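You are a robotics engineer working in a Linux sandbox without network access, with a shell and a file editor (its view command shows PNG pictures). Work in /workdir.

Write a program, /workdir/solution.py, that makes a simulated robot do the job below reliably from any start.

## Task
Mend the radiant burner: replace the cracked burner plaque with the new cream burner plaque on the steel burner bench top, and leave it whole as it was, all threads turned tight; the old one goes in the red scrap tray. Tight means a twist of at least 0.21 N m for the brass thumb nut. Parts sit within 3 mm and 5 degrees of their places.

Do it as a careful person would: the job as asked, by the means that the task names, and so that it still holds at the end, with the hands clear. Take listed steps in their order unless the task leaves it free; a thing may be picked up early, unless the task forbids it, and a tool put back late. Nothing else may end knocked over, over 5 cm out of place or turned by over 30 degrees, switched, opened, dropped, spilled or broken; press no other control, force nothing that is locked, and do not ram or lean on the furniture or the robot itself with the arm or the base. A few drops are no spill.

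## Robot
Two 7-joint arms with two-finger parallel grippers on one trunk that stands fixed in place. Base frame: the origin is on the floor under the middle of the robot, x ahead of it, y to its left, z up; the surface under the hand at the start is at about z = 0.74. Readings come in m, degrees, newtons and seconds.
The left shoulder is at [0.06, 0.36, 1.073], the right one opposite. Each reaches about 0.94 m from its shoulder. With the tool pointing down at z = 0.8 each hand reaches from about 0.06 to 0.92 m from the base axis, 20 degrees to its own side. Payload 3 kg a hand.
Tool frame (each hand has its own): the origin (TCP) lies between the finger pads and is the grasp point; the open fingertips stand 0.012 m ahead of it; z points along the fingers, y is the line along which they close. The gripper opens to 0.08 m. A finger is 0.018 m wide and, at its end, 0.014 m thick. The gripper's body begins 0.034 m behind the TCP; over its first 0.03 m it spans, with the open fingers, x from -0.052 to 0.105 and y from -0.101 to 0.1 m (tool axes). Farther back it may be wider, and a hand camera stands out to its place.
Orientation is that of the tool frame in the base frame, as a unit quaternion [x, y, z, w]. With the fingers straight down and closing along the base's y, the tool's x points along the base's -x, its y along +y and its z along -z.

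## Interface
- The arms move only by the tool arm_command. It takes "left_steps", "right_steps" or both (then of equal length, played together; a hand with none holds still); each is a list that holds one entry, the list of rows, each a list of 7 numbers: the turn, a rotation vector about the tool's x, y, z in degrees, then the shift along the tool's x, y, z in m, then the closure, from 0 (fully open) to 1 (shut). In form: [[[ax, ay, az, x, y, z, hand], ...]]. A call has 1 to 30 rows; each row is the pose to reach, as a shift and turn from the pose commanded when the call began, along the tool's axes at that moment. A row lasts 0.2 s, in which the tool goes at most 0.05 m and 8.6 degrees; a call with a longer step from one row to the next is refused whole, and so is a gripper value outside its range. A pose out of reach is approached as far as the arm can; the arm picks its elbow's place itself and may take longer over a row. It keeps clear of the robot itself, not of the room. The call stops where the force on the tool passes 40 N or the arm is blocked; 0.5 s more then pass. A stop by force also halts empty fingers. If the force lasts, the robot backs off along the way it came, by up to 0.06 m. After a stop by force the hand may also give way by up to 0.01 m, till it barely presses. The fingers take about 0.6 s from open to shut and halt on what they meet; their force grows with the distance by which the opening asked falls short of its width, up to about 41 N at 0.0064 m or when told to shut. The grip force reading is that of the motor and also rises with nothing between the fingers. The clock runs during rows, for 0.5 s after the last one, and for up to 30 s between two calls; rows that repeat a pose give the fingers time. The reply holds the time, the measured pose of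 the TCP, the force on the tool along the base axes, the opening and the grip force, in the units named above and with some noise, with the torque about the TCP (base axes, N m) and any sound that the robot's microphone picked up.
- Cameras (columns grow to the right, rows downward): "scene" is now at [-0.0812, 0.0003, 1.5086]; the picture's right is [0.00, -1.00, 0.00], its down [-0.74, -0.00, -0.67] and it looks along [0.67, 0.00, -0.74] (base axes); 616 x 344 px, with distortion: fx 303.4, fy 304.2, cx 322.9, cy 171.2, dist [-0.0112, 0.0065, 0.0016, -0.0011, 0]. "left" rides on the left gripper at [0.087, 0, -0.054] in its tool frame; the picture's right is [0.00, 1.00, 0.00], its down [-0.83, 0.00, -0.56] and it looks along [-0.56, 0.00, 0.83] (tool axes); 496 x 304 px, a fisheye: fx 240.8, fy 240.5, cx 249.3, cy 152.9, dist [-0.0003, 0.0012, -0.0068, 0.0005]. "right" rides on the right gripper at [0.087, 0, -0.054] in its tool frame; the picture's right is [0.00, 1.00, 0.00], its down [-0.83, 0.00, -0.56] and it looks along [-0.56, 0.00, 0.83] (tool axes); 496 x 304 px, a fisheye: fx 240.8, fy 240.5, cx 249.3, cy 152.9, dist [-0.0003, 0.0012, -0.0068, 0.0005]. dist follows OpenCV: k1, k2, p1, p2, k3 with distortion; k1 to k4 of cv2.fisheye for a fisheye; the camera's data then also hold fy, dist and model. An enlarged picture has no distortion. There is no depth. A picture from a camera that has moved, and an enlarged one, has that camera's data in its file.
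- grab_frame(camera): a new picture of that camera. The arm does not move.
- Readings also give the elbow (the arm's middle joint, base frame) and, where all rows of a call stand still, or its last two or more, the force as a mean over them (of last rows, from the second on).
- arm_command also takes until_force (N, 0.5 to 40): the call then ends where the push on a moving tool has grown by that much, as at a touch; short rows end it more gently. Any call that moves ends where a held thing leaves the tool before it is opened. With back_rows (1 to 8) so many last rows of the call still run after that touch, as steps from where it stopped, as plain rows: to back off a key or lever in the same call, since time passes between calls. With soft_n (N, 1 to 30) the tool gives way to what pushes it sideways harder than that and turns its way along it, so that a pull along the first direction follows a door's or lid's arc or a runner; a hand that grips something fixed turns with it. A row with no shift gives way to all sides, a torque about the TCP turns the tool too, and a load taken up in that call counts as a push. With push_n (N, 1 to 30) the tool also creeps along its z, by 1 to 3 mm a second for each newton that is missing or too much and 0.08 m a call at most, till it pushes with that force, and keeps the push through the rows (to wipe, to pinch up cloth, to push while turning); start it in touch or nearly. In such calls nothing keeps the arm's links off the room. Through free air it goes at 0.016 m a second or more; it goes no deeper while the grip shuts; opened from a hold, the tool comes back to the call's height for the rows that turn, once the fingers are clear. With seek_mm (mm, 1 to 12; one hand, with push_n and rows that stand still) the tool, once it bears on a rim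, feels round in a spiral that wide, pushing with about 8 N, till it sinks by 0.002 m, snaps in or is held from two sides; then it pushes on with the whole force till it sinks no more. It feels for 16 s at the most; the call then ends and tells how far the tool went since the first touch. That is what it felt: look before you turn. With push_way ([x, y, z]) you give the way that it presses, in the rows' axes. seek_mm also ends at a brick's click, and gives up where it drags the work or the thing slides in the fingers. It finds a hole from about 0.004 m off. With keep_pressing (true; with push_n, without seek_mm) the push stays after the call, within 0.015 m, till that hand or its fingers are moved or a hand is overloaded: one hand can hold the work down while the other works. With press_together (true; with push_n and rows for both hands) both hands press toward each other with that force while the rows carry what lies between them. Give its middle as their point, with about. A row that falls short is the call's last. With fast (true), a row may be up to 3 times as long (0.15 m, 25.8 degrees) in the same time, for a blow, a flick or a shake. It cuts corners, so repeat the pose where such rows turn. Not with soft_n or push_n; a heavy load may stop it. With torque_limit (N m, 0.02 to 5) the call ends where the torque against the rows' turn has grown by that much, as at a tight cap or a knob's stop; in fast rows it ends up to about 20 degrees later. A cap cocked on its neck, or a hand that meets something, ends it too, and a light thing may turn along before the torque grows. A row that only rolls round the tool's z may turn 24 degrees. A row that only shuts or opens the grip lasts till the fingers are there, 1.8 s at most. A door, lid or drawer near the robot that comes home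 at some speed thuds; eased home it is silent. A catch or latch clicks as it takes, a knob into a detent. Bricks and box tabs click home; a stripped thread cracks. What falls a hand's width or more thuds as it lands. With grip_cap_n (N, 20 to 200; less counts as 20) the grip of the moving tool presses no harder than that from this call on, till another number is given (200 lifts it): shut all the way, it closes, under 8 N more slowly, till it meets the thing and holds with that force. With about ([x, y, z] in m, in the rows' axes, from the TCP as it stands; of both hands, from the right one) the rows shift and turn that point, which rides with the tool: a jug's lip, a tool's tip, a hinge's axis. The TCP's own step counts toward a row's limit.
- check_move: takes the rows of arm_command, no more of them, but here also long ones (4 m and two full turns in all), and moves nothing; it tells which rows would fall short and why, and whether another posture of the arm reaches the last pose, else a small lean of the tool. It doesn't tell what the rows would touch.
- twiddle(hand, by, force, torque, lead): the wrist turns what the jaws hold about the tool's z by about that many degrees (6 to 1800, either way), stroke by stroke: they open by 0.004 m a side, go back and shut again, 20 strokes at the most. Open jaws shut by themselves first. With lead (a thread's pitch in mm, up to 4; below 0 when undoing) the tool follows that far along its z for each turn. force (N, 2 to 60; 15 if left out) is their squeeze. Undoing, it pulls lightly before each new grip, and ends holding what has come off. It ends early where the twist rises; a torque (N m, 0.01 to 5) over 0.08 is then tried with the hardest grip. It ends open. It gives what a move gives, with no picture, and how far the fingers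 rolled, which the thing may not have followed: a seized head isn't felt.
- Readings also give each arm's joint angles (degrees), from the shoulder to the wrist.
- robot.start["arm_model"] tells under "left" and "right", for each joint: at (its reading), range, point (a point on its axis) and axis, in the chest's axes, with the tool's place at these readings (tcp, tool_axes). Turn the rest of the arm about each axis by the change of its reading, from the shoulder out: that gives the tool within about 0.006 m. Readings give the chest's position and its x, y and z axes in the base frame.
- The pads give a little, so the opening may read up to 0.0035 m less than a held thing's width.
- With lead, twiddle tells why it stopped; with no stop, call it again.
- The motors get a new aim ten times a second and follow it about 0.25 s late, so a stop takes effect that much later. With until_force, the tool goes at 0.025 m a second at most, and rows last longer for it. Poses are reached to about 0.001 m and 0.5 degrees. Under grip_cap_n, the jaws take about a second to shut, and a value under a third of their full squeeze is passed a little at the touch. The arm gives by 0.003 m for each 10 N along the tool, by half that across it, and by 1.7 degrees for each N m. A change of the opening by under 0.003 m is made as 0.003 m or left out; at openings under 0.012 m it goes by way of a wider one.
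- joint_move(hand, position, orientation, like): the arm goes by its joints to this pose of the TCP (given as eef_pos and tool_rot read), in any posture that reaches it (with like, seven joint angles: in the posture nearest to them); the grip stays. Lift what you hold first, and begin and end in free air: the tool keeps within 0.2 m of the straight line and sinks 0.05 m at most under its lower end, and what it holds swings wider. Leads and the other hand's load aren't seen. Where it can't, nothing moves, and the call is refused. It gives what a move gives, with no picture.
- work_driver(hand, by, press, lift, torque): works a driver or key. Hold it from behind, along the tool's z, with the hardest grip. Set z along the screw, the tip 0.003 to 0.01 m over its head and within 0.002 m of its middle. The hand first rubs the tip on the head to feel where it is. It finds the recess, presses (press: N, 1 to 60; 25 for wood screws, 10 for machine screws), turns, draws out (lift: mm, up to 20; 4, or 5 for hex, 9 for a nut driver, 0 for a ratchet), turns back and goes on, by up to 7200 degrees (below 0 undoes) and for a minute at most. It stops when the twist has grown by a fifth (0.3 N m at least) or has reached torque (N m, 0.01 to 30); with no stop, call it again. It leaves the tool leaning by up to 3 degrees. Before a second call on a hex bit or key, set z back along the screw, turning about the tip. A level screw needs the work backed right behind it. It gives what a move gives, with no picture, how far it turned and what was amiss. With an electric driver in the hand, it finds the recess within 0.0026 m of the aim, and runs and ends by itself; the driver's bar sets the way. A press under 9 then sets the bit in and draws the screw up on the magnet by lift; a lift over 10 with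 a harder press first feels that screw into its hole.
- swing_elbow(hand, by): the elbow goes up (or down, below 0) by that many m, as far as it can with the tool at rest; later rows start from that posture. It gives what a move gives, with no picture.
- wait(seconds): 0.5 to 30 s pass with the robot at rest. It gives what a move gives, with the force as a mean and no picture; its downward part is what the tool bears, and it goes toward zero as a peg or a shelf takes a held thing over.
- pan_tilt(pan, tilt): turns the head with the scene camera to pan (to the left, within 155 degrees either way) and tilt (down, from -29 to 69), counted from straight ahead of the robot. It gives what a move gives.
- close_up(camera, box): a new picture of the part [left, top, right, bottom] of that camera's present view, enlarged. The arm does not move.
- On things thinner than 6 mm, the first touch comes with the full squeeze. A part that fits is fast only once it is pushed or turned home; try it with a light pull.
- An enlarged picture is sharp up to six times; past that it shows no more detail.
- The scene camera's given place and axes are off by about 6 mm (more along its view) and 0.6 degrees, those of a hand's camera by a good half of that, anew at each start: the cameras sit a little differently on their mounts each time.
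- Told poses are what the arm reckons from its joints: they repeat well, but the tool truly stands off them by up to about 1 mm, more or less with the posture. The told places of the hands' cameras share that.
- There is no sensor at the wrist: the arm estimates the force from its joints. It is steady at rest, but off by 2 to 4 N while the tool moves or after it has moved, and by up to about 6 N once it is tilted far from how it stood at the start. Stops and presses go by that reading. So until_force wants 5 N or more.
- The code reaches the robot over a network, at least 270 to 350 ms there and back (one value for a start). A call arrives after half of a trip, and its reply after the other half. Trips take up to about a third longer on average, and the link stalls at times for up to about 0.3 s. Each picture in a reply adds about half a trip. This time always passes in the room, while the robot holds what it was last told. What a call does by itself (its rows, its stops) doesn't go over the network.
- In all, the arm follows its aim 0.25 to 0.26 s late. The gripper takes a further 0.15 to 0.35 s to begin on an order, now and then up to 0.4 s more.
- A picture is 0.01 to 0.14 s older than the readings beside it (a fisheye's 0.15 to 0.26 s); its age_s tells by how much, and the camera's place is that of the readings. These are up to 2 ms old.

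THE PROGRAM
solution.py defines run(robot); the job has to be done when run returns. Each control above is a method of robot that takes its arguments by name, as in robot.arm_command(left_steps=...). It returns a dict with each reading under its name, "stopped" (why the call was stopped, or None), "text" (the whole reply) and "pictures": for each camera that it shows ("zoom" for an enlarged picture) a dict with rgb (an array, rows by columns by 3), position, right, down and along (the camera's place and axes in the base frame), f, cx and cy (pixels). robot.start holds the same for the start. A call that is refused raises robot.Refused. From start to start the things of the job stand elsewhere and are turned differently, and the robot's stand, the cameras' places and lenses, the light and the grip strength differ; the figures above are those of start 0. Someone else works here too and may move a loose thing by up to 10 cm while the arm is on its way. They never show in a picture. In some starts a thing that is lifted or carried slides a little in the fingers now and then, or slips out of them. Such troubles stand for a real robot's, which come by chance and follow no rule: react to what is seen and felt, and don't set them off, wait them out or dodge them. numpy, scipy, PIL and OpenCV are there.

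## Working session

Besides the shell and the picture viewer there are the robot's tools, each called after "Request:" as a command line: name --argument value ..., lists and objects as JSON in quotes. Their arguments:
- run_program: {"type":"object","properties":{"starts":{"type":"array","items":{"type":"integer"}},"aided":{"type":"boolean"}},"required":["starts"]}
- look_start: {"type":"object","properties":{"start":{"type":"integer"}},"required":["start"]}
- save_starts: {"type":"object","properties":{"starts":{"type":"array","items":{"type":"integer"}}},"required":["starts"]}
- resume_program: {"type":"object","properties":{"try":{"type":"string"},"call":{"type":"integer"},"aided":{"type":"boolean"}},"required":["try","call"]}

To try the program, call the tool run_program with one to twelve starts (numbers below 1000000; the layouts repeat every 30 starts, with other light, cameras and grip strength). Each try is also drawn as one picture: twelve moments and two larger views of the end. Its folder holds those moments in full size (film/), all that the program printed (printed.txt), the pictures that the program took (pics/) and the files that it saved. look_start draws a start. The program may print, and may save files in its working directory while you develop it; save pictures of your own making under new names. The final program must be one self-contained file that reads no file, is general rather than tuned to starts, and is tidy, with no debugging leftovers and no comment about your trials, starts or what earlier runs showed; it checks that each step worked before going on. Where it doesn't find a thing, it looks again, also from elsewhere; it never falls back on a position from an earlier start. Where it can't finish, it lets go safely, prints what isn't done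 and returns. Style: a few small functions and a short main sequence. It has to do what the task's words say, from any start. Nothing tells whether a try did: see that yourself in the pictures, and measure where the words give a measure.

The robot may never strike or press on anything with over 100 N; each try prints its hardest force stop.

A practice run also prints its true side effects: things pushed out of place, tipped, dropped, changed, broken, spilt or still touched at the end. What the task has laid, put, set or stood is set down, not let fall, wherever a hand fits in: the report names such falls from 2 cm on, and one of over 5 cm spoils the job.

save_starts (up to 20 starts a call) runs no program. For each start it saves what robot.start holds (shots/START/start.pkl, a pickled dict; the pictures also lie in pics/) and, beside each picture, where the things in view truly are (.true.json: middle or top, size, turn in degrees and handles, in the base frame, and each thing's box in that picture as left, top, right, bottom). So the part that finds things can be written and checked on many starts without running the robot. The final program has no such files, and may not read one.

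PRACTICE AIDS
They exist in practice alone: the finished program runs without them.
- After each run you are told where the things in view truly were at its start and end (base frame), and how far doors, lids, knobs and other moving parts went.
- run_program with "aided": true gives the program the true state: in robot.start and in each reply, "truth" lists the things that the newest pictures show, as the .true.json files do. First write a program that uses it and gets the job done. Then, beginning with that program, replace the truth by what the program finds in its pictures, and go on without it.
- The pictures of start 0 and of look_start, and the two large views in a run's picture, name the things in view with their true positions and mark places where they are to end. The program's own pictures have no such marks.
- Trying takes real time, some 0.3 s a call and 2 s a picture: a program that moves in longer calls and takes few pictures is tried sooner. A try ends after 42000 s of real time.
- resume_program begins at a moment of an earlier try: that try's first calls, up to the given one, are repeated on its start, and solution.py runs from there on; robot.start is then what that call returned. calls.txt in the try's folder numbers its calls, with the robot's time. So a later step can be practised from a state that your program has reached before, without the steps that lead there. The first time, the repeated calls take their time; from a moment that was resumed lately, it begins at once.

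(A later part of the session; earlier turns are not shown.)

View /tmp/m.png

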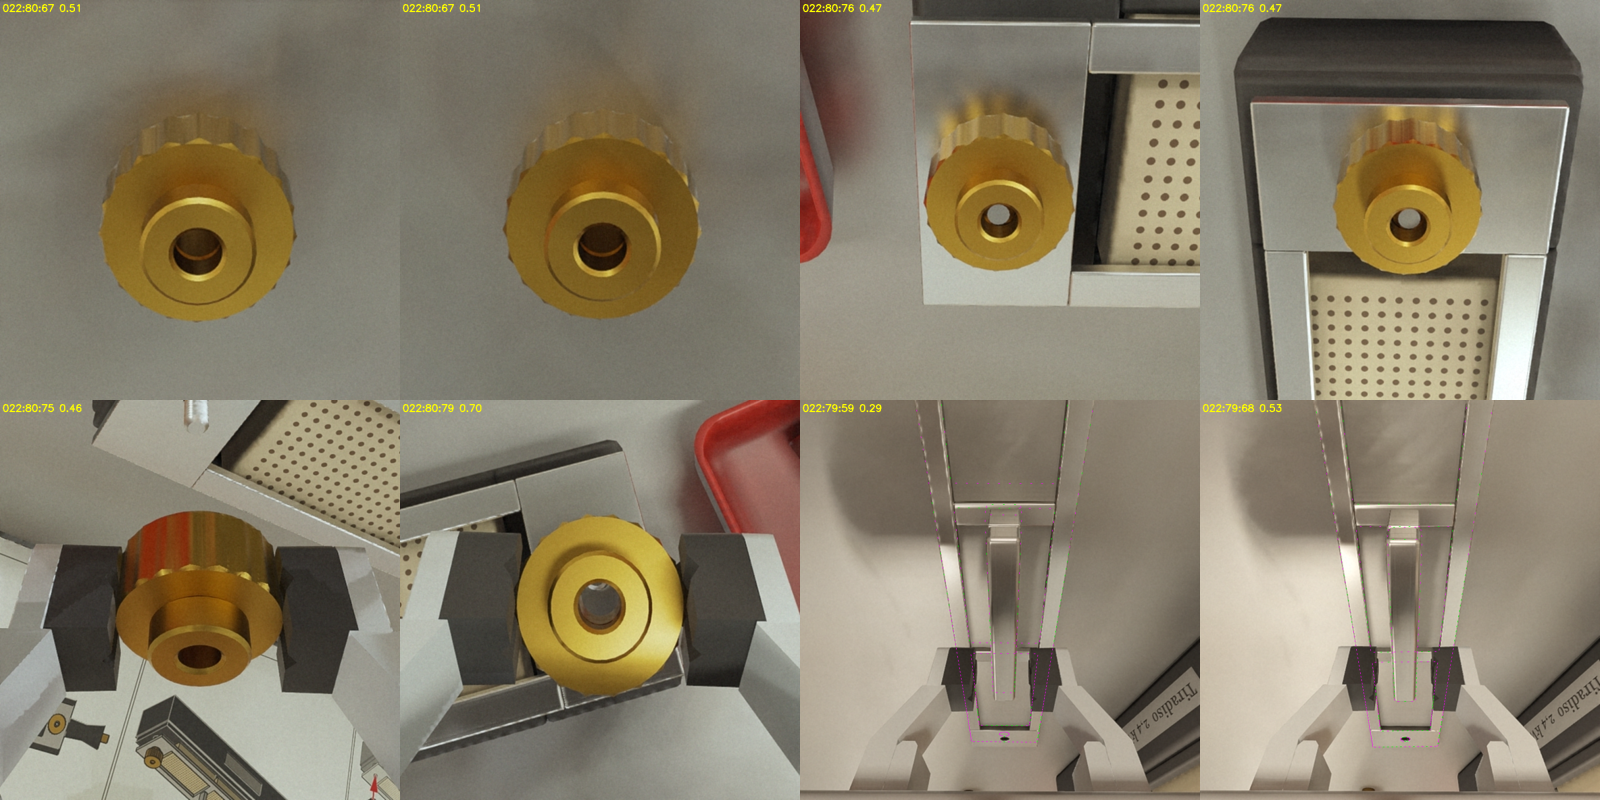

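```bash
cd /workdir; ls; wc -l src/*; cat src/a_geo.py src/b_parts.py src/c_see.py
```

```text
base.py
col.py
core.py
dev.py
ed.py
ex.py
ex2.py
exp1.py
kin.py
lib.py
m1.py
mk.sh
mont.py
mounts.pkl
o1.py
pics
pk.py
pre.py
rect.py
runs
see0.py
shots
sm.py
solution.py
src
start0
sv.py
t1.py
t2.py
t3.py
t4.py
t5.py
t6.py
t7.py
t8.py
t9.py
tab.py
vis.py
   70 src/a_geo.py
  112 src/b_parts.py
  160 src/c_see.py
  132 src/d_hand.py
  237 src/e_bench.py
  187 src/f_job.py
  898 total
"""Mends the radiant burner: nuts off, frame off, plaques exchanged, frame on, nuts tight.

Things are found by fitting edge models of them to the pictures. Lengths are in millimetres,
angles in degrees, and a pose is a 4x4 transform in the base frame.
"""
from collections import namedtuple

import cv2
import numpy as np
from numpy.linalg import inv
from scipy.optimize import least_squares
from scipy.spatial.transform import Rotation

X, Y, Z = np.eye(3)
RANDOM = np.random.default_rng(0)


class Mishap(Exception):
    """A step went wrong and may be tried again."""


class Unfinished(Exception):
    """The job cannot be carried on."""


# ---------------------------------------------------------------- poses

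def pose(at=(0, 0, 0), turn=(0, 0, 0)):
    """Poses from positions and rotation vectors; either may be an array of them."""
    at, turn = np.broadcast_arrays(np.array(at, float), np.array(turn, float))
    poses = np.zeros(at.shape[:-1] + (4, 4))
    poses[..., :3, :3] = Rotation.from_rotvec(np.radians(turn).reshape(-1, 3)).as_matrix().reshape(at.shape + (3,))
    poses[..., :3, 3] = at
    poses[..., 3, 3] = 1
    return poses


def spun(axis, *angles):
    return pose(turn=np.outer(angles, axis))


def where(poses):
    return poses[..., :3, 3]


def turn_of(poses):
    return Rotation.from_matrix(poses[..., :3, :3]).as_rotvec(degrees=True)


def place(poses, points):
    return points @ np.swapaxes(poses[..., :3, :3], -1, -2) + where(poses)[..., None, :]


def length(vectors):
    return np.linalg.norm(vectors, axis=-1)


def raised(poses, by):
    return pose(np.multiply.outer(by, Z)) @ poses


def nudged(poses, steps):
    """Poses shifted along the base axes and turned about their own, by steps of six numbers."""
    return pose(steps[..., :3]) @ poses @ pose(turn=steps[..., 3:])


def scatter(at, spread, count):
    return nudged(at, RANDOM.uniform(-1, 1, (count, 6)) * spread)


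# ---------------------------------------------------------------- what the things look like
# An edge sample is a row of: point, tangent, the normals of the two faces that meet there,
# and 1 if it shows only as a silhouette.

def line(a, b, face, other=None):
    a, b = np.array(a, float), np.array(b, float)
    count = max(2, round(length(b - a) / 4))
    return [[*(a + (b - a) * (k + 0.5) / count), *(b - a) / length(b - a), *face, *(face if other is None else other), 0]
            for k in range(count)]


def block(half, at=(0, 0, 0)):
    return [row for u, v, w in ((X, Y, Z), (Y, Z, X), (Z, X, Y)) for f in (v, -v) for g in (w, -w)
            for row in line((f + g - u) * half + at, (f + g + u) * half + at, f, g)]


def outline(corners, face):
    return [row for a, b in zip(corners, corners[1:] + corners[:1]) for row in line(a, b, face)]


def circle(at, radius, count, up=1, side=1):
    outs = spun(Z, *np.arange(count) * 360 / count)[:, :3, 0]
    return [[*(at + radius * out), *np.cross(Z, out), *up * Z, *(side * out + (1 - side) * up * Z), 0] for out in outs]


def flanks(radius, heights):
    outs = spun(Z, *np.arange(0, 360, 7.5))[:, :3, 0]
    return [[*(radius * outs[k] + z * Z), *Z, *outs[k - 1], *outs[k + 1], 1] for k in range(0, 48, 2) for z in heights]


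def solid(boxes, step):
    """Points that fill boxes given as (x0, x1, y0, y1, z0, z1)."""
    grids = (np.meshgrid(*(np.linspace(a, b, int(abs(b - a) / step) + 2) for a, b in np.reshape(box, (3, 2)))) for box in boxes)
    return np.vstack([np.reshape(grid, (3, -1)).T for grid in grids])


Grip = namedtuple('Grip', 'tool width cost')
DOWN = pose(turn=180 * Y)


def grips_round(half_x, half_z, width, offsets, axes=np.eye(4)):
    """Grips that close along y on a box, from all round it, with the TCP at (x, z) offsets from its surface."""
    grips = []
    for tool in spun(Y, *range(0, 360, 10)) @ DOWN:
        surface = 1 / max(abs(tool[0, 2]) / half_x, abs(tool[2, 2]) / half_z)
        grips += [Grip(axes @ tool @ pose([x, 0, z - surface]), width, 3 * rank) for rank, (x, z) in enumerate(offsets)]
    return grips


# A shape has: edge samples; points that fill it; a tint (weights on the log colour, least value) and the
# points that show it; the least support of a true fit; the turns that leave it alike; its grips; and
# the attitudes to set it down in, best first, each a step towards upright.
Shape = namedtuple('Shape', 'edges body tint marks sure twins grips rests', defaults=(None, [[0, 0, 0]], 0.28, None, (), ()))
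BRASS, RED, CREAM, DARK = ((0, 1, -1), 0.3), ((1, -1, 0), 0.4), ((-2, 5, -2), -0.1), ((2, -5, 2), -0.05)

NUT = Shape(
    circle(6 * Z, 13.4, 40) + circle(6 * Z, 3.9, 12, side=0) + circle(-6 * Z, 13.6, 32, -1) + flanks(13.7, (-4, 0, 4))
    + circle(-12 * Z, 6.5, 20, -1, 0.4) + circle(-12 * Z, 3.9, 12, -1, 0),
    solid([(-13, 13, -8, 8, -6, 6), (-8, 8, -13, 13, -6, 6), (-6, 6, -6, 6, -12, -6)], 3), BRASS,
    twins=spun(Z, *range(0, 360, 15)), grips=grips_round(14, 6, 27, [(0, 3), (0, -1), (5, 1), (-5, 1)]),
    rests=[spun(Y, 0), spun(Y, 10, -10), spun(Y, 100, -100)])
PLAQUE = Shape(
    block([43.5, 26.6, 8.7]), solid([(-44, 44, -27, 27, -9, 9)], 3), CREAM, [[-20, 0, 0], [20, 0, 0]],
    twins=pose(turn=[0 * Z, 180 * Z, 180 * X, 180 * Y]),
    grips=grips_round(44, 9, 53.5, [(0, -3)]) + grips_round(44, 27, 18, [(0, 6)], pose(turn=90 * X)),
    rests=[spun(Y, 0), spun(Y, 15, -15), spun(Y, 90, -90)])
FRAME = Shape(
    block([177.7, 29.7, 1.8], 2 * Z) + block([49.7, 5.7, 4.7], 26 * Z) + circle([162, 0, 4], 4.1, 12) + circle([-162, 0, 4], 4.1, 12)
    + [row for a, b in ((-146, -52), (-42, 42), (52, 146)) for row in outline([(a, -21, 4), (b, -21, 4), (b, 21, 4), (a, 21, 4)], Z)],
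    solid([(-178, 178, -30, 30, 0, 4), (-50, 50, -6, 6, 4, 31)], 3), twins=spun(Z, 0, 180),
    grips=[Grip(pose(26 * Z) @ DOWN, 12, 0)] + [Grip(pose([0, -27, 2], -90 * X) @ roll, 4, 9) for roll in spun(Z, 0, 180)],
    rests=[spun(X, 0), spun(X, -50), spun(X, -60)])
STUD = Shape(circle(0 * Z, 2.4, 16, side=0) + flanks(2.95, range(-12, -1)), solid([(-3, 3, -3, 3, -30, 0)], 3), sure=0.17)
BURNER = Shape(
    outline([(-180, -38, 0), (180, -38, 0), (180, -38, 36), (-180, -38, 36)], -Y) + circle([162, 0, 80], 14, 20) + circle([-162, 0, 80], 14, 20)
    + outline([(-46, -38, 6), (46, -38, 6), (46, -38, 26), (-46, -38, 26)], -Y),
    solid([(-180, 180, -38, 38, 0, 36), (-180, -140, -35, 35, 36, 47), (140, 180, -35, 35, 36, 47), (-140, 140, -35, -29, 36, 47),
           (-140, 140, 29, 35, 36, 47), (-252, -180, -18, 18, 0, 38)], 3), BRASS, [[-162, 0, 74], [162, 0, 74]])
TRAY = Shape(
    outline([(x, y, 32) for x, y in ((74.5, 47), (65, 57), (-65, 57), (-74.5, 47), (-74.5, -47), (-65, -57), (65, -57), (74.5, -47))], Z),
    solid([(-74, 74, -57, 57, 0, 4), (-74, 74, 54, 57, 0, 32), (-74, 74, -57, -54, 0, 32), (71, 74, -57, 57, 0, 32),
           (-74, -71, -57, 57, 0, 32)], 3), RED, [[-62, 0, 20], [62, 0, 20]])
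LEAFLET = Shape(
    outline([(-210, 0, 0), (210, 0, 0), (210, 135, 265), (-210, 135, 265)], Z),
    np.vstack(place(pose([0, 135, 265], [27 * X, -27 * X]), solid([(-210, 210, -1, 1, -297, 0)], 3))))

BENCH, NEAREST = 740, 420  # the height of its top, and how near the robot things may be put
STUDS, POCKETS = (162, -162), (94, 0, -94)  # along the burner, from its middle
PLAQUE_SEAT, FRAME_SEAT, STUD_TIP, NUT_TIGHT, NUT_LOOSE = 49, 58, 77, 74, 80  # over the bench
PITCH, STROKE = 1, 168  # of the threads; the turn that the wrist makes in one go
TWIST = 0.4  # N m; the 0.21 of a tight nut, and what the wrist's own friction may add to the reading


class Thing:
    def __init__(self, name, shape, at=None):
        self.name, self.shape, self.at = name, shape, at
        self.edges = np.array(shape.edges)
        self.radius = length(self.edges[:, :3]).max()
        # The turn about each of its axes that moves its edges by about a millimetre.
        self.degrees = np.array([57 / length(np.cross(self.edges[:, :3], axis)).mean() for axis in (X, Y, Z)])

    def play(self, across, up, tilt):
        """Six limits of movement, from how far its edges may move in each way."""
        return np.r_[across, across, up, self.degrees * [tilt, tilt, across]]

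    def tilt(self):
        return np.degrees(np.arccos(min(1, (self.at @ self.shape.twins)[:, 2, 2].max())))

    def on_bench(self):
        return place(self.at, self.edges[:, :3])[:, 2].min() < BENCH + 35


# ---------------------------------------------------------------- seeing

def camera_pose(picture):
    at = pose(1000 * np.array(picture['position']))
    at[:3, :3] = np.column_stack([picture[axis] for axis in ('right', 'down', 'along')])
    return at


def log_colour(picture):
    return np.log(picture['rgb'].astype(np.float32) + 10)


def bench_colour(picture):
    return np.median(log_colour(picture).reshape(-1, 3), axis=0)


class View:
    """An enlarged picture with its edges, whose directions are kept as squared complex numbers."""

    def __init__(self, picture, grey, mount=np.eye(4)):
        self.told = camera_pose(picture)
        self.camera = self.told @ mount
        self.f, self.centre = picture['f'], complex(picture['cx'], picture['cy'])
        self.colour = cv2.GaussianBlur(log_colour(picture) - grey, (0, 0), 1)
        dx, dy = (cv2.Sobel(self.colour, -1, *order) for order in ((1, 0), (0, 1)))
        power = (dx * dx + dy * dy).sum(2)
        self.edges = ((dx + 1j * dy) ** 2).sum(2) / (cv2.dilate(power, np.ones((7, 7))) + 6 * np.median(power) + 1e-6)

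    def pixels(self, points):
        p = (points - where(self.camera)) @ self.camera[:3, :3]
        return self.centre + self.f * (p[..., 0] + 1j * p[..., 1]) / np.maximum(p[..., 2], 1)

    def shows(self, px):
        height, width = self.edges.shape
        return (px.real > 0) & (px.imag > 0) & (px.real < width - 1) & (px.imag < height - 1)

    def read(self, image, px):
        height, width = self.edges.shape
        return image[np.clip(px.imag + 0.5, 0, height - 1).astype(int), np.clip(px.real + 0.5, 0, width - 1).astype(int)]

    def scale(self, points):
        """Pixels to the millimetre at these points."""
        return self.f / np.maximum((points - where(self.camera)) @ self.camera[:3, 2], 30)

    def tint(self, weights, points):
        sigma = 3 * self.scale(points.reshape(-1, 3)[:100]).mean()
        return self.read(cv2.GaussianBlur(self.colour @ weights, (0, 0), sigma), self.pixels(points))

    def blank(self, things):
        """Forgets the edges in the parts of the picture that these things fill."""
        mask = np.zeros(self.edges.shape, np.uint8)
        for thing in things:
            px = self.pixels(place(thing.at, thing.shape.body))
            cv2.fillConvexPoly(mask, cv2.convexHull(np.int32(np.c_[px.real, px.imag])), 1)
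        self.edges[cv2.dilate(mask, np.ones((5, 5))) > 0] = 0

    def project(self, edges, poses):
        """The pixels, unit normals and visibility of edge samples."""
        eye = where(inv(poses) @ self.camera)
        a, b = (eye @ edges[:, k:k + 3].T > (edges[:, :3] * edges[:, k:k + 3]).sum(1) for k in (6, 9))
        px = self.pixels(place(poses, edges[:, :3]))
        normal = 1j * (self.pixels(place(poses, edges[:, :3] + edges[:, 3:6])) - px)
        return px, normal / (abs(normal) + 1e-9) + 1e-9, (a | b) & ~(a & b & (edges[:, 12] > 0)) & self.shows(px)

    def rough(self, edges, poses, blur):
        """For each of many poses: how well its samples lie on edges to within the blur, and how many show."""
        sigma = max(blur * self.scale(where(poses)).mean(), 1)
        real, imag = (cv2.GaussianBlur(part.copy(), (0, 0), sigma) for part in (self.edges.real, self.edges.imag))
        soft, sums = 2 * sigma * (real + 1j * imag), []
        for some in np.array_split(poses, len(poses) // 300 + 1):
            px, normal, seen = self.project(edges, some)
            sums.append([(np.tanh((self.read(soft, px) * normal.conj() ** 2).real) * seen).sum(1), seen.sum(1)])
        return np.hstack(sums)

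    def across(self, edges, at, reach):
        """The visible samples, their pixels and normals, and the edges on a short line across each of them."""
        px, normal, seen = self.project(edges, at)
        points, px, normal = edges[seen, :3], px[seen], normal[seen]
        sigma = np.maximum(reach * self.scale(place(at, points)), 1.2)[:, None]
        span = np.ceil(2.5 * sigma.max(initial=1))
        steps = np.arange(-span, span + 1)
        found = self.read(self.edges, px[:, None] + np.outer(normal, steps)) / normal[:, None] ** 2
        return points, px, normal, steps, found, np.exp(-0.5 * (steps / sigma) ** 2)

    def match(self, edges, at, reach):
        """The visible samples, their normals, the pixels of the edges within reach of them, and their weights."""
        points, px, normal, steps, found, nearness = self.across(edges, at, reach)
        weight = np.maximum(found.real, 0) ** 3 * nearness
        total = weight.sum(1) + 1e-9
        return points, normal, px + normal * (weight @ steps) / total, np.minimum(total, 1)

    def support(self, edges, at):
        """The share of the samples that lie on an edge, among those of the direction that does worst."""
        _, _, normal, _, found, nearness = self.across(edges, at, 0.4)
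        hits = np.clip(2 * ((found.real - abs(found.imag)) * nearness).max(1), 0, 1)
        directions = np.cos(np.angle(normal) - np.radians(range(0, 180, 15))[:, None]) ** 8
        return (directions @ hits / (directions.sum(1) + 3)).min()


def refine(edges, views, start, play):
    """Pulls a pose onto the pictures' edges. Returns it with its support."""
    step = np.zeros(6)
    for reach in np.repeat([1.3, 0.8, 0.5, 0.4], 4):
        poses = nudged(start, (step + 0.01 * np.eye(7, 6, -1)) * play)
        errors, weights = [], []
        for view in views:
            points, normal, target, weight = view.match(edges, poses[0], reach)
            errors.append(((view.pixels(place(poses, points)) - target) / normal).real)
            weights.append(weight)
        error, weight = np.hstack(errors), np.hstack(weights)
        slope = (error[1:] - error[0]) / 0.01
        step -= np.linalg.solve(slope * weight @ slope.T + 10 * np.eye(6), slope * weight @ error[0] + 10 * step)
    at = nudged(start, step * play)
    return at, np.mean([view.support(edges, at) for view in views])


def search(thing, views, seeds, play, blur=2):
    """The best fit of a thing that can be reached from the seed poses, and its support."""
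    few = RANDOM.permutation(thing.edges)[:120]

    def score(poses, blur):
        total, count = sum(view.rough(few, poses.reshape(-1, 4, 4), blur) for view in views)
        return (total / np.maximum(count, 0.15 * len(few) * len(views))).reshape(poses.shape[:-2])

    for view in views if thing.shape.tint else ():
        weights, least = thing.shape.tint
        seeds = seeds[view.tint(np.float32(weights), place(seeds, np.array(thing.shape.marks))).min(1) > least]
        if not len(seeds):
            return None, 0
    seeds = seeds[np.argsort(-score(seeds[:150000], blur))[:60]]
    for share in (1, 1, 0.7, 0.7, 0.5, 0.35):
        trials = nudged(seeds[:, None], RANDOM.normal(size=(len(seeds), 30, 6)) * play * share * np.linspace(0, 1.5, 30)[:, None])
        scores = score(trials, blur * share)
        seeds = trials[np.arange(len(seeds)), scores.argmax(1)][np.argsort(-scores.max(1))]
    return max((refine(thing.edges, views, seed, play) for seed in seeds[:6]), key=lambda fit: fit[1])


class Relief:
    """The height of whatever stands on the bench, in cells of 2 mm, widened by a margin."""

    def __init__(self, things, margin):
        self.top = np.full((700, 1000), BENCH, np.float32)
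        for thing in things:
            points = place(thing.at, thing.shape.body)
            np.maximum.at(self.top, self.cells(points), np.float32(points[:, 2]))
        self.top = cv2.dilate(self.top, cv2.getStructuringElement(cv2.MORPH_ELLIPSE, (margin // 2 * 2 + 1,) * 2))

    @staticmethod
    def cells(points):
        return np.clip(points[..., 0] / 2, 0, 699).astype(int), np.clip(points[..., 1] / 2 + 500, 0, 999).astype(int)

    def rise(self, poses, points):
        """How far each pose has to be raised for the points to clear everything."""
        placed = (place(some, points) for some in np.array_split(poses, len(poses) // 200 + 1))
        return np.hstack([(self.top[self.cells(p)] - p[..., 2]).max(1) for p in placed])

    def lay(self, poses, points):
        return raised(poses, self.rise(poses, points))
```

```bash
cd /workdir; cat src/d_hand.py src/e_bench.py
```

```text
# ---------------------------------------------------------------- moving

OPEN, SHUT = 80, 0
BACK = pose(-25 * Z)
GRIPPER = np.vstack([
    solid([(-30, 30, -101, 101, -120, -39), (-30, 30, -60, 60, -39, -34), (-52, -30, -45, 45, -120, -45),
           (30, 98, -20, 20, -68, -47), (30, 112, -20, 20, -110, -68)], 8),
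    solid([(-70, 50, -55, 55, -300, -95)], 25)])
FINGER = solid([(-9, 9, 0, 15, 6, 12), (-9, 9, 0, 20, -10, 6), (-9, 9, 0, 27, -34, -10)], 6)


def gripper(opening):
    finger = FINGER + opening / 2 * Y
    return np.vstack([GRIPPER, finger, finger * [1, -1, 1]])


class Hand:
    def __init__(self, robot, side, sign):
        self.robot, self.side, self.sign = robot, side, sign
        self.shoulder = np.array([60, 360 * sign])
        self.home = pose([440, 500 * sign, 1000]) @ DOWN
        self.opening, self.held, self.grip = OPEN, None, None
        self.read(robot.start)
        self.lens = robot.start['pictures'][side]
        self.camera, self.mount = inv(self.at) @ camera_pose(self.lens), np.eye(4)
        self.grey = bench_colour(self.lens)

    def read(self, reply):
        turn = Rotation.from_quat(reply[self.side + '_tool_rot']).as_rotvec(degrees=True)
        self.at = pose(1000 * np.array(reply[self.side + '_eef_pos']), turn)
        self.width = 1000 * reply[self.side + '_width']
        self.joints = reply[self.side + '_joint angles']

    def cramped(self):
        """Tells whether the elbow has wandered aside, which would soon bring a joint to its end."""
        return abs(self.joints[2]) > 35

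    def straighten(self):
        """Brings the elbow back up. The hand has to be empty and at home."""
        turn = Rotation.from_matrix(self.home[:3, :3]).as_quat()
        self.read(self.robot.joint_move(hand=self.side, position=(where(self.home) / 1000).tolist(),
                                        orientation=turn.tolist(), like=[-20, -20, 0, 150, 0, 50, -20]))

    def heading(self, points):
        return np.degrees(np.arctan2(points[..., 1] - self.shoulder[1], points[..., 0] - self.shoulder[0]))

    def yaw(self, poses):
        """The tool's turn about the vertical, counted the way the wrist can reach it."""
        yaw = np.degrees(np.arctan2(-poses[..., 1, 0] - poses[..., 0, 1], poses[..., 1, 1] - poses[..., 0, 0]))
        middle = self.heading(where(poses)) - 45 * self.sign
        return middle + (yaw - middle + 180) % 360 - 180

    def strain(self, poses):
        """How awkward these tool poses are for the arm; infinite beyond its range."""
        reach = length((where(poses) - 207 * poses[..., :3, 2])[..., :2] - self.shoulder)
        twist = self.yaw(poses) - self.heading(where(poses))
        lean = np.degrees(np.arccos(np.clip(-poses[..., 2, 2], -1, 1)))
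        cost = (reach / 600) ** 6 + (300 / reach) ** 4 + abs(twist) / 90 + lean / 5
        return np.where((reach < 800) & (abs(twist + 45 * self.sign) < 155) & (lean < 56), cost, np.inf)

    def sweep(self, start, end, step, bow=0):
        """Poses from start to end, bowed towards the robot by that much."""
        roll = (self.yaw(start) - self.yaw(end)) * Z
        move = inv(start) @ end @ pose(turn=-roll)
        shift, swing = where(move), turn_of(move)
        t = np.linspace(0, 1, 2 + int(max((length(shift) + 2 * bow) / step, (length(swing) + length(roll)) / 7.5)))[:, None]
        return pose(-bow * np.sin(np.pi * t) * X) @ start @ pose(t * shift, t * swing) @ pose(turn=t * roll)

    def rows(self, moves):
        closure = np.full(len(moves), 1 - self.opening / OPEN)
        return {self.side + '_steps': [np.c_[turn_of(moves), where(moves) / 1000, closure].tolist()]}

    def send(self, moves, **options):
        """Plays poses given in the tool's axes. Tells whether they were played to the end."""
        reply = self.robot.arm_command(**self.rows(moves), **options)
        self.read(reply)
        if self.held:
            self.held.at = self.at @ inv(self.grip.tool)
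            if self.width < 0.6 * self.grip.width:
                name, self.held = self.held.name, None
                raise Mishap(f'the {name} slipped out of the fingers')
        return not reply['stopped']

    def reaches(self, *targets):
        ends = [self.at, *targets]
        legs = [self.sweep(start, end, 10) for start, end in zip(ends, targets)]
        path = np.vstack([leg[np.linspace(0, len(leg) - 1, 7).astype(int)[1:]] for leg in legs])
        return 'every row is in reach' in self.robot.check_move(**self.rows(inv(self.at) @ path))['text']

    def follow(self, path, **options):
        path = np.vstack([path[1:], path[-1:]])
        return all(self.send(inv(self.at) @ some, **options) for some in np.array_split(path, len(path) // 21 + 1))

    def go(self, target, step=25):
        if not self.follow(self.sweep(self.at, target, step)) or length(where(self.at) - where(target)) > 8:
            raise Mishap(f'the {self.side} arm did not get where it should')

    def feel(self, target, step=3, force=7):
        """Goes towards a pose till the tool touches something. Returns how far it stays short of it."""
        way = where(target) - where(self.at)
        self.follow(self.sweep(self.at, target, step), until_force=force)
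        return (where(target) - where(self.at)) @ way / (length(way) + 1e-9)

    def settle(self, target):
        """Works off what the arm's friction has left of the way to a pose in free air."""
        for _ in range(4):
            error = inv(self.at) @ target
            if length(where(error)) < 0.25 and length(turn_of(error)) < 0.12:
                break
            self.send(pose([0.6 * where(error)] * 2, 0.6 * turn_of(error)))

    def jaws(self, opening):
        self.opening = opening
        if opening > SHUT:
            self.held = None
        self.send(spun(Z, 0, 0))

    def screw(self, by, step=24, **options):
        """Rolls the wrist, following the thread while the jaws are shut."""
        turns = np.outer(np.linspace(0, by, int(np.ceil(abs(by) / step)) + 1), Z)
        return self.send(pose(turns * PITCH / 360 * (self.opening == SHUT), turns), **options)

    def view(self, point, radius):
        """An enlarged picture of what lies round a point."""
        p = place(inv(self.at @ self.camera @ self.mount), point[None])[0]
        middle = [self.lens['cx'], self.lens['cy']] + self.lens['f'] * np.arctan2(length(p[:2]), p[2]) * p[:2] / length(p[:2])
        half = self.lens['f'] * np.arctan(radius / length(p))
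        size = np.array(self.lens['rgb'].shape[1::-1])
        box = np.r_[np.clip(middle - half, 0, size - 40), np.clip(middle + half, 40, size)].astype(int)
        return View(self.robot.close_up(camera=self.side, box=box.tolist())['pictures']['zoom'], self.grey, self.mount)


Plan = namedtuple('Plan', 'cost hand grip take goal')


class Bench:
    """The hands, the things they know of, and how to find and move them."""

    def __init__(self, robot):
        self.robot, self.things, self.loose, self.burner = robot, [], [], None
        self.hands = [Hand(robot, 'right', -1), Hand(robot, 'left', 1)]

    def relief(self, margin, without=None):
        return Relief([thing for thing in self.things if thing is not without], margin)

    def nearest_hand(self, point):
        return min(self.hands, key=lambda hand: length(point[:2] - hand.shoulder))

    def cross(self, hand, target, opening):
        """Up, across at the least height that clears everything, and down."""
        relief, points = self.relief(16, hand.held), gripper(OPEN)
        if hand.held:
            points = np.vstack([points, place(inv(hand.grip.tool), hand.held.edges[:, :3])])
        routes = {bow: hand.sweep(hand.at, target, 25, bow) for bow in (0, 80, 160)}
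        for route in routes.values():
            route[:, 2, 3] = route[:, 2, 3].max()
            route[:, 2, 3] += max(0, relief.rise(route, points).max() + 18)
        route = routes[min(routes, key=lambda bow: routes[bow][0, 2, 3] + bow / 4)]
        clear = route[0, 2, 3] < hand.at[2, 3] + 3 or hand.follow(hand.sweep(hand.at, route[0], 25))
        hand.opening = opening
        clear = clear and hand.follow(route)
        if not clear or route[0, 2, 3] > target[2, 3] + 3 and not hand.follow(hand.sweep(hand.at, target, 25)):
            raise Mishap(f'something is in the way of the {hand.side} arm')

    def make_room(self, working=None):
        """Sends home every empty hand but the working one, and that too if its arm is cramped."""
        for hand in self.hands:
            if not hand.held and (hand is not working or hand.cramped()):
                if length(where(hand.at) - where(hand.home)) > 10:
                    self.cross(hand, hand.home, OPEN)
                if abs(hand.joints[2]) > 10:
                    hand.straighten()

    def travel(self, hand, target, opening):
        self.make_room(hand)
        self.cross(hand, target, opening)

    def let_go(self):
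        """Lowers whatever the jaws hold till it rests, and draws the hands back from it."""
        for hand in self.hands:
            if hand.opening == SHUT and hand.width > 2:
                hand.held = None
                hand.feel(raised(hand.at, BENCH + 12 - hand.at[2, 3]))
                hand.jaws(min(hand.width + 10, OPEN))
            if hand.at[2, 3] < BENCH + 120:
                hand.feel(hand.at @ BACK, force=15)

    # ------------------------------------------------------------ finding

    def overview(self, pan=0):
        self.make_room()
        self.robot.pan_tilt(pan=pan, tilt=49)
        height, width = self.robot.start['pictures']['scene']['rgb'].shape[:2]
        picture = self.robot.close_up(camera='scene', box=[(width - height) // 2, 0, (width + height) // 2, height])['pictures']['zoom']
        return View(picture, bench_colour(picture))

    def look(self, hand, point, radius, twist, aside=0):
        """A picture of what lies round a point, with the wrist at that twist and the hand that far aside."""
        away = max(140, 1.7 * radius)
        tool = pose(point + aside, (hand.heading(point) + twist) * Z) @ DOWN
        tool = tool @ pose(away * np.array([0.47, 0, -0.88]) - where(hand.camera))
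        out = tool[:2, 3] - hand.shoulder
        tool[:2, 3] = hand.shoulder + out * np.clip(length(out), 300, 760) / length(out)
        self.travel(hand, raised(tool, max(0, self.relief(16).rise(tool[None], gripper(OPEN))[0] + 18)), OPEN)
        return hand.view(point, radius)

    def inspect(self, thing, guess, slack, hand=None):
        """Measures a thing from two sides. Tells whether it is about where it was guessed to be."""
        hand, twist = hand or self.nearest_hand(where(guess)), RANDOM.uniform(-25, 25)
        views = [self.look(hand, where(guess), thing.radius + slack + 5, twist + side) for side in (-45, 45)]
        at, support = search(thing, views, scatter(guess, thing.play(slack, 3, 2), 8000), thing.play(1.5, 1.5, 1.5))
        if support > thing.shape.sure:
            thing.at = at
        return support > thing.shape.sure

    def guesses(self, thing):
        """Poses that a lost thing may have, from ever farther round its last place."""
        last, relief = thing.at, self.relief(0, thing)
        yaw = np.degrees(np.arctan2(last[1, 0], last[0, 0]))
        middle = np.r_[where(last)[:2], BENCH + 20]

        def seeds(centre, spread, tumble, count=300000):
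            spin = yaw + 180 * RANDOM.uniform(-1, 1, count) ** 3
            tips = tumble * RANDOM.uniform(-180, 180, (count, 3)) * RANDOM.permuted(np.tile([1, 0.1], (count, 1)), axis=1)[:, [0, 1, 0]] * [1, 1, 0]
            poses = scatter(pose(centre), [spread, spread, 0, 0, 0, 0], count) @ spun(Z, *spin) @ pose(turn=tips)
            poses = relief.lay(poses, RANDOM.permutation(thing.edges)[:80, :3])
            return poses[poses[:, 2, 3] < BENCH + 120]

        def near(centre, twists):
            views = [self.look(self.nearest_hand(centre), centre, 160, twist) for twist in twists]
            for tumble in (0, 1):
                yield search(thing, views, seeds(centre, 150, tumble), thing.play(2, 2, 2), 3)

        yield from near(middle, (-45, 45))
        yield from near(middle, (-105, 105))
        view = self.overview()
        view.blank(other for other in self.things if other is not thing)
        for tumble in (0, 1):
            at, support = search(thing, [view], seeds(middle, 400, tumble), thing.play(3, 0, 2), 3)
            if support:
                yield from near(where(at), (-45, 45))
        for step in place(spun(Z, *range(0, 360, 60)), 200 * X[None])[:, 0]:
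            yield from near(middle + step, (-45, 45))

    def locate(self, thing):
        if self.inspect(thing, thing.at, 15):
            return
        for guess, support in self.guesses(thing):
            if support > 0.4 * thing.shape.sure and self.inspect(thing, guess, 8):
                return
        raise Unfinished(f'the {thing.name} is nowhere to be seen')

    def calibrate(self, hand, nut):
        """Works out how a hand's camera sits on its mount, from views all round a seated nut."""
        height, sights = nut.at[2, 3], []

        def misses(x):
            mount, errors = pose(3 * x[:3], 0.3 * x[3:6]), [x[:6]]
            for told, seen in sights:
                p = place(inv(told @ mount), np.array([[*x[6:], height]]))[0]
                errors += [(p * length(seen) / length(p) - seen) / 0.2, [(length(p) - length(seen)) / 1.5]]
            return np.concatenate(errors)

        for k, twist in enumerate(np.linspace(-105, 105, 9)):
            view = self.look(hand, where(nut.at), 45 if len(sights) < 2 else 25, twist, place(spun(Z, 140 * k)[0], np.array([[35, 0, k % 2 * 30]]))[0])
            at, support = search(nut, [view], scatter(nut.at, nut.play(28, 6, 0), 20000), nut.play(1.5, 1.5, 0))
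            if support > nut.shape.sure:
                sights.append((view.told, where(inv(view.camera) @ at)))
                fit = least_squares(misses, np.r_[np.zeros(6), where(at)[:2]], loss='soft_l1', f_scale=2)
                hand.mount, nut.at = pose(3 * fit.x[:3], 0.3 * fit.x[3:6]), pose([*fit.x[6:], height])
        return len(sights) >= 6 and np.median(abs(fit.fun)) < 2

    # ------------------------------------------------------------ carrying

    def plan(self, thing, goals, near):
        """The easiest way to take a thing to any of the goal poses, or None."""
        relief, plans = self.relief(2, thing), []

        def easiest(hand, grip, poses, cost):
            cost = cost + hand.strain(poses @ grip.tool) + RANDOM.uniform(0, 0.1, len(poses))
            order = [k for k in np.argsort(cost)[:100] if cost[k] < np.inf]
            rise = relief.rise(poses[order] @ grip.tool, gripper(grip.width + 10)) if order else []
            return next(((cost[k], poses[k]) for k, needed in zip(order, rise) if needed < 0.5), (np.inf, None))

        for hand in self.hands:
            for grip in thing.shape.grips:
                taking, take = easiest(hand, grip, thing.at @ thing.shape.twins, grip.cost)
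                if take is not None:
                    turning = abs(hand.yaw(goals @ grip.tool) - hand.yaw(take @ grip.tool)) / 60
                    putting, goal = easiest(hand, grip, goals, turning + length(where(goals) - near) / 40)
                    plans += [] if goal is None else [Plan(taking + putting, hand, grip, take, goal)]
        for plan in sorted(plans, key=lambda plan: plan.cost)[:20]:
            self.make_room(plan.hand)
            take, put = plan.take @ plan.grip.tool, plan.goal @ plan.grip.tool
            if plan.hand.reaches(raised(take, 50), take, raised(take, 50), raised(put, 50), put):
                return plan
        return None

    def plan_rest(self, thing, near):
        """A way to set a thing down on free bench near a point, as nearly upright as can be."""
        for other in self.loose:
            if other is not thing and other.on_bench():
                self.locate(other)
        x, y = np.mgrid[-400:401:20, -320:-60:20].reshape(2, -1)
        spots = self.burner.at @ pose(np.c_[x, y, 0 * x])
        spots, relief = spots[where(spots)[:, 0] > NEAREST], self.relief(32, thing)
        for rests in thing.shape.rests:
            lying = (spun(Z, *range(0, 360, 15))[:, None] @ rests).reshape(-1, 4, 4)
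            lying = raised(lying, -place(lying, thing.edges[:, :3])[..., 2].min(1))
            goals = (spots[:, None] @ lying).reshape(-1, 4, 4)
            plan = self.plan(thing, goals[relief.rise(goals, thing.edges[::2, :3]) < 0.5], near)
            if plan:
                return plan
        raise Mishap(f'there is no way to take hold of the {thing.name}')

    def pick_up(self, hand, thing, grip):
        self.travel(hand, thing.at @ grip.tool @ BACK, grip.width + 10)
        view = hand.view(where(thing.at), min(thing.radius + 15, 90))
        at, support = search(thing, [view], scatter(thing.at, thing.play(3, 0, 0), 500), thing.play(1, 0.1, 0.1))
        if support < 0.6 * thing.shape.sure:
            raise Mishap(f'the {thing.name} is no longer where it was')
        at = min(at @ thing.shape.twins, key=lambda twin: length(turn_of(inv(thing.at) @ twin)))
        hand.go(at @ grip.tool @ BACK)
        if hand.feel(at @ grip.tool, force=8) > 3:
            raise Mishap(f'the fingers do not get round the {thing.name}')
        hand.jaws(SHUT)
        if abs(hand.width - grip.width) > 3.5:
            raise Mishap(f'the fingers have not got the {thing.name}')
        offset = where(inv(at @ grip.tool) @ hand.at) * [1, 0, 1]
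        hand.held, hand.grip = thing, grip._replace(tool=grip.tool @ pose(offset))
        if hand.feel(raised(hand.at, 22), 5, 18) > 5:
            raise Mishap(f'the {thing.name} does not come free')

    def check_hold(self, hand):
        """Measures how the held thing sits in the fingers, where it may have slid."""
        thing = hand.held
        view = hand.view(where(thing.at) + 0.3 * min(thing.radius, 100) * hand.at[:3, 0], min(thing.radius + 15, 75))
        at, support = search(thing, [view], scatter(raised(thing.at, -7), thing.play(0.5, 9, 0.5), 1000), thing.play(0.3, 2, 0.5))
        if support > 0.6 * thing.shape.sure:
            at = min(at @ thing.shape.twins, key=lambda twin: length(turn_of(inv(thing.at) @ twin)))
            hand.grip = hand.grip._replace(tool=inv(at) @ hand.at)

    def put_down(self, hand, goal):
        """Lowers the held thing into a pose by feel. Tells whether it got there."""
        thing = hand.held
        entry = self.relief(2, thing).rise(goal[None], thing.edges[:, :3])[0] + 5
        self.travel(hand, raised(goal @ hand.grip.tool, 42), SHUT)
        for attempt in range(4 if entry > 7 else 1):
            self.check_hold(hand)
            target = scatter(goal, thing.play(0.8 * (attempt > 0), 0, 0), 1)[0] @ hand.grip.tool
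            hand.go(raised(target, hand.at[2, 3] - target[2, 3]))
            if hand.feel(raised(target, entry)) < 1.5:
                hand.settle(raised(target, entry))
                if hand.feel(raised(target, -4), 2) > 6.5 and entry > 7:
                    hand.send(spun(Z, 0, 0, 0), push_n=6, seek_mm=3, push_way=(-hand.at[2, :3]).tolist())
                    hand.feel(raised(hand.at, target[2, 3] - 4 - hand.at[2, 3]), 2)
            if thing.at[2, 3] < goal[2, 3] + 2.5:
                return True
            hand.feel(raised(hand.at, target[2, 3] + 42 - hand.at[2, 3]), force=18)
        return False

    def carry(self, thing, plan):
        """Takes a thing to its goal, or back to where it lay if it will not go in."""
        hand, thing.at = plan.hand, plan.take
        self.pick_up(hand, thing, plan.grip)
        if not (self.put_down(hand, plan.goal) or self.put_down(hand, plan.take)):
            raise Mishap(f'the {thing.name} cannot be set down')
        hand.jaws(plan.grip.width + 10)
        hand.go(hand.at @ BACK, 10)
```

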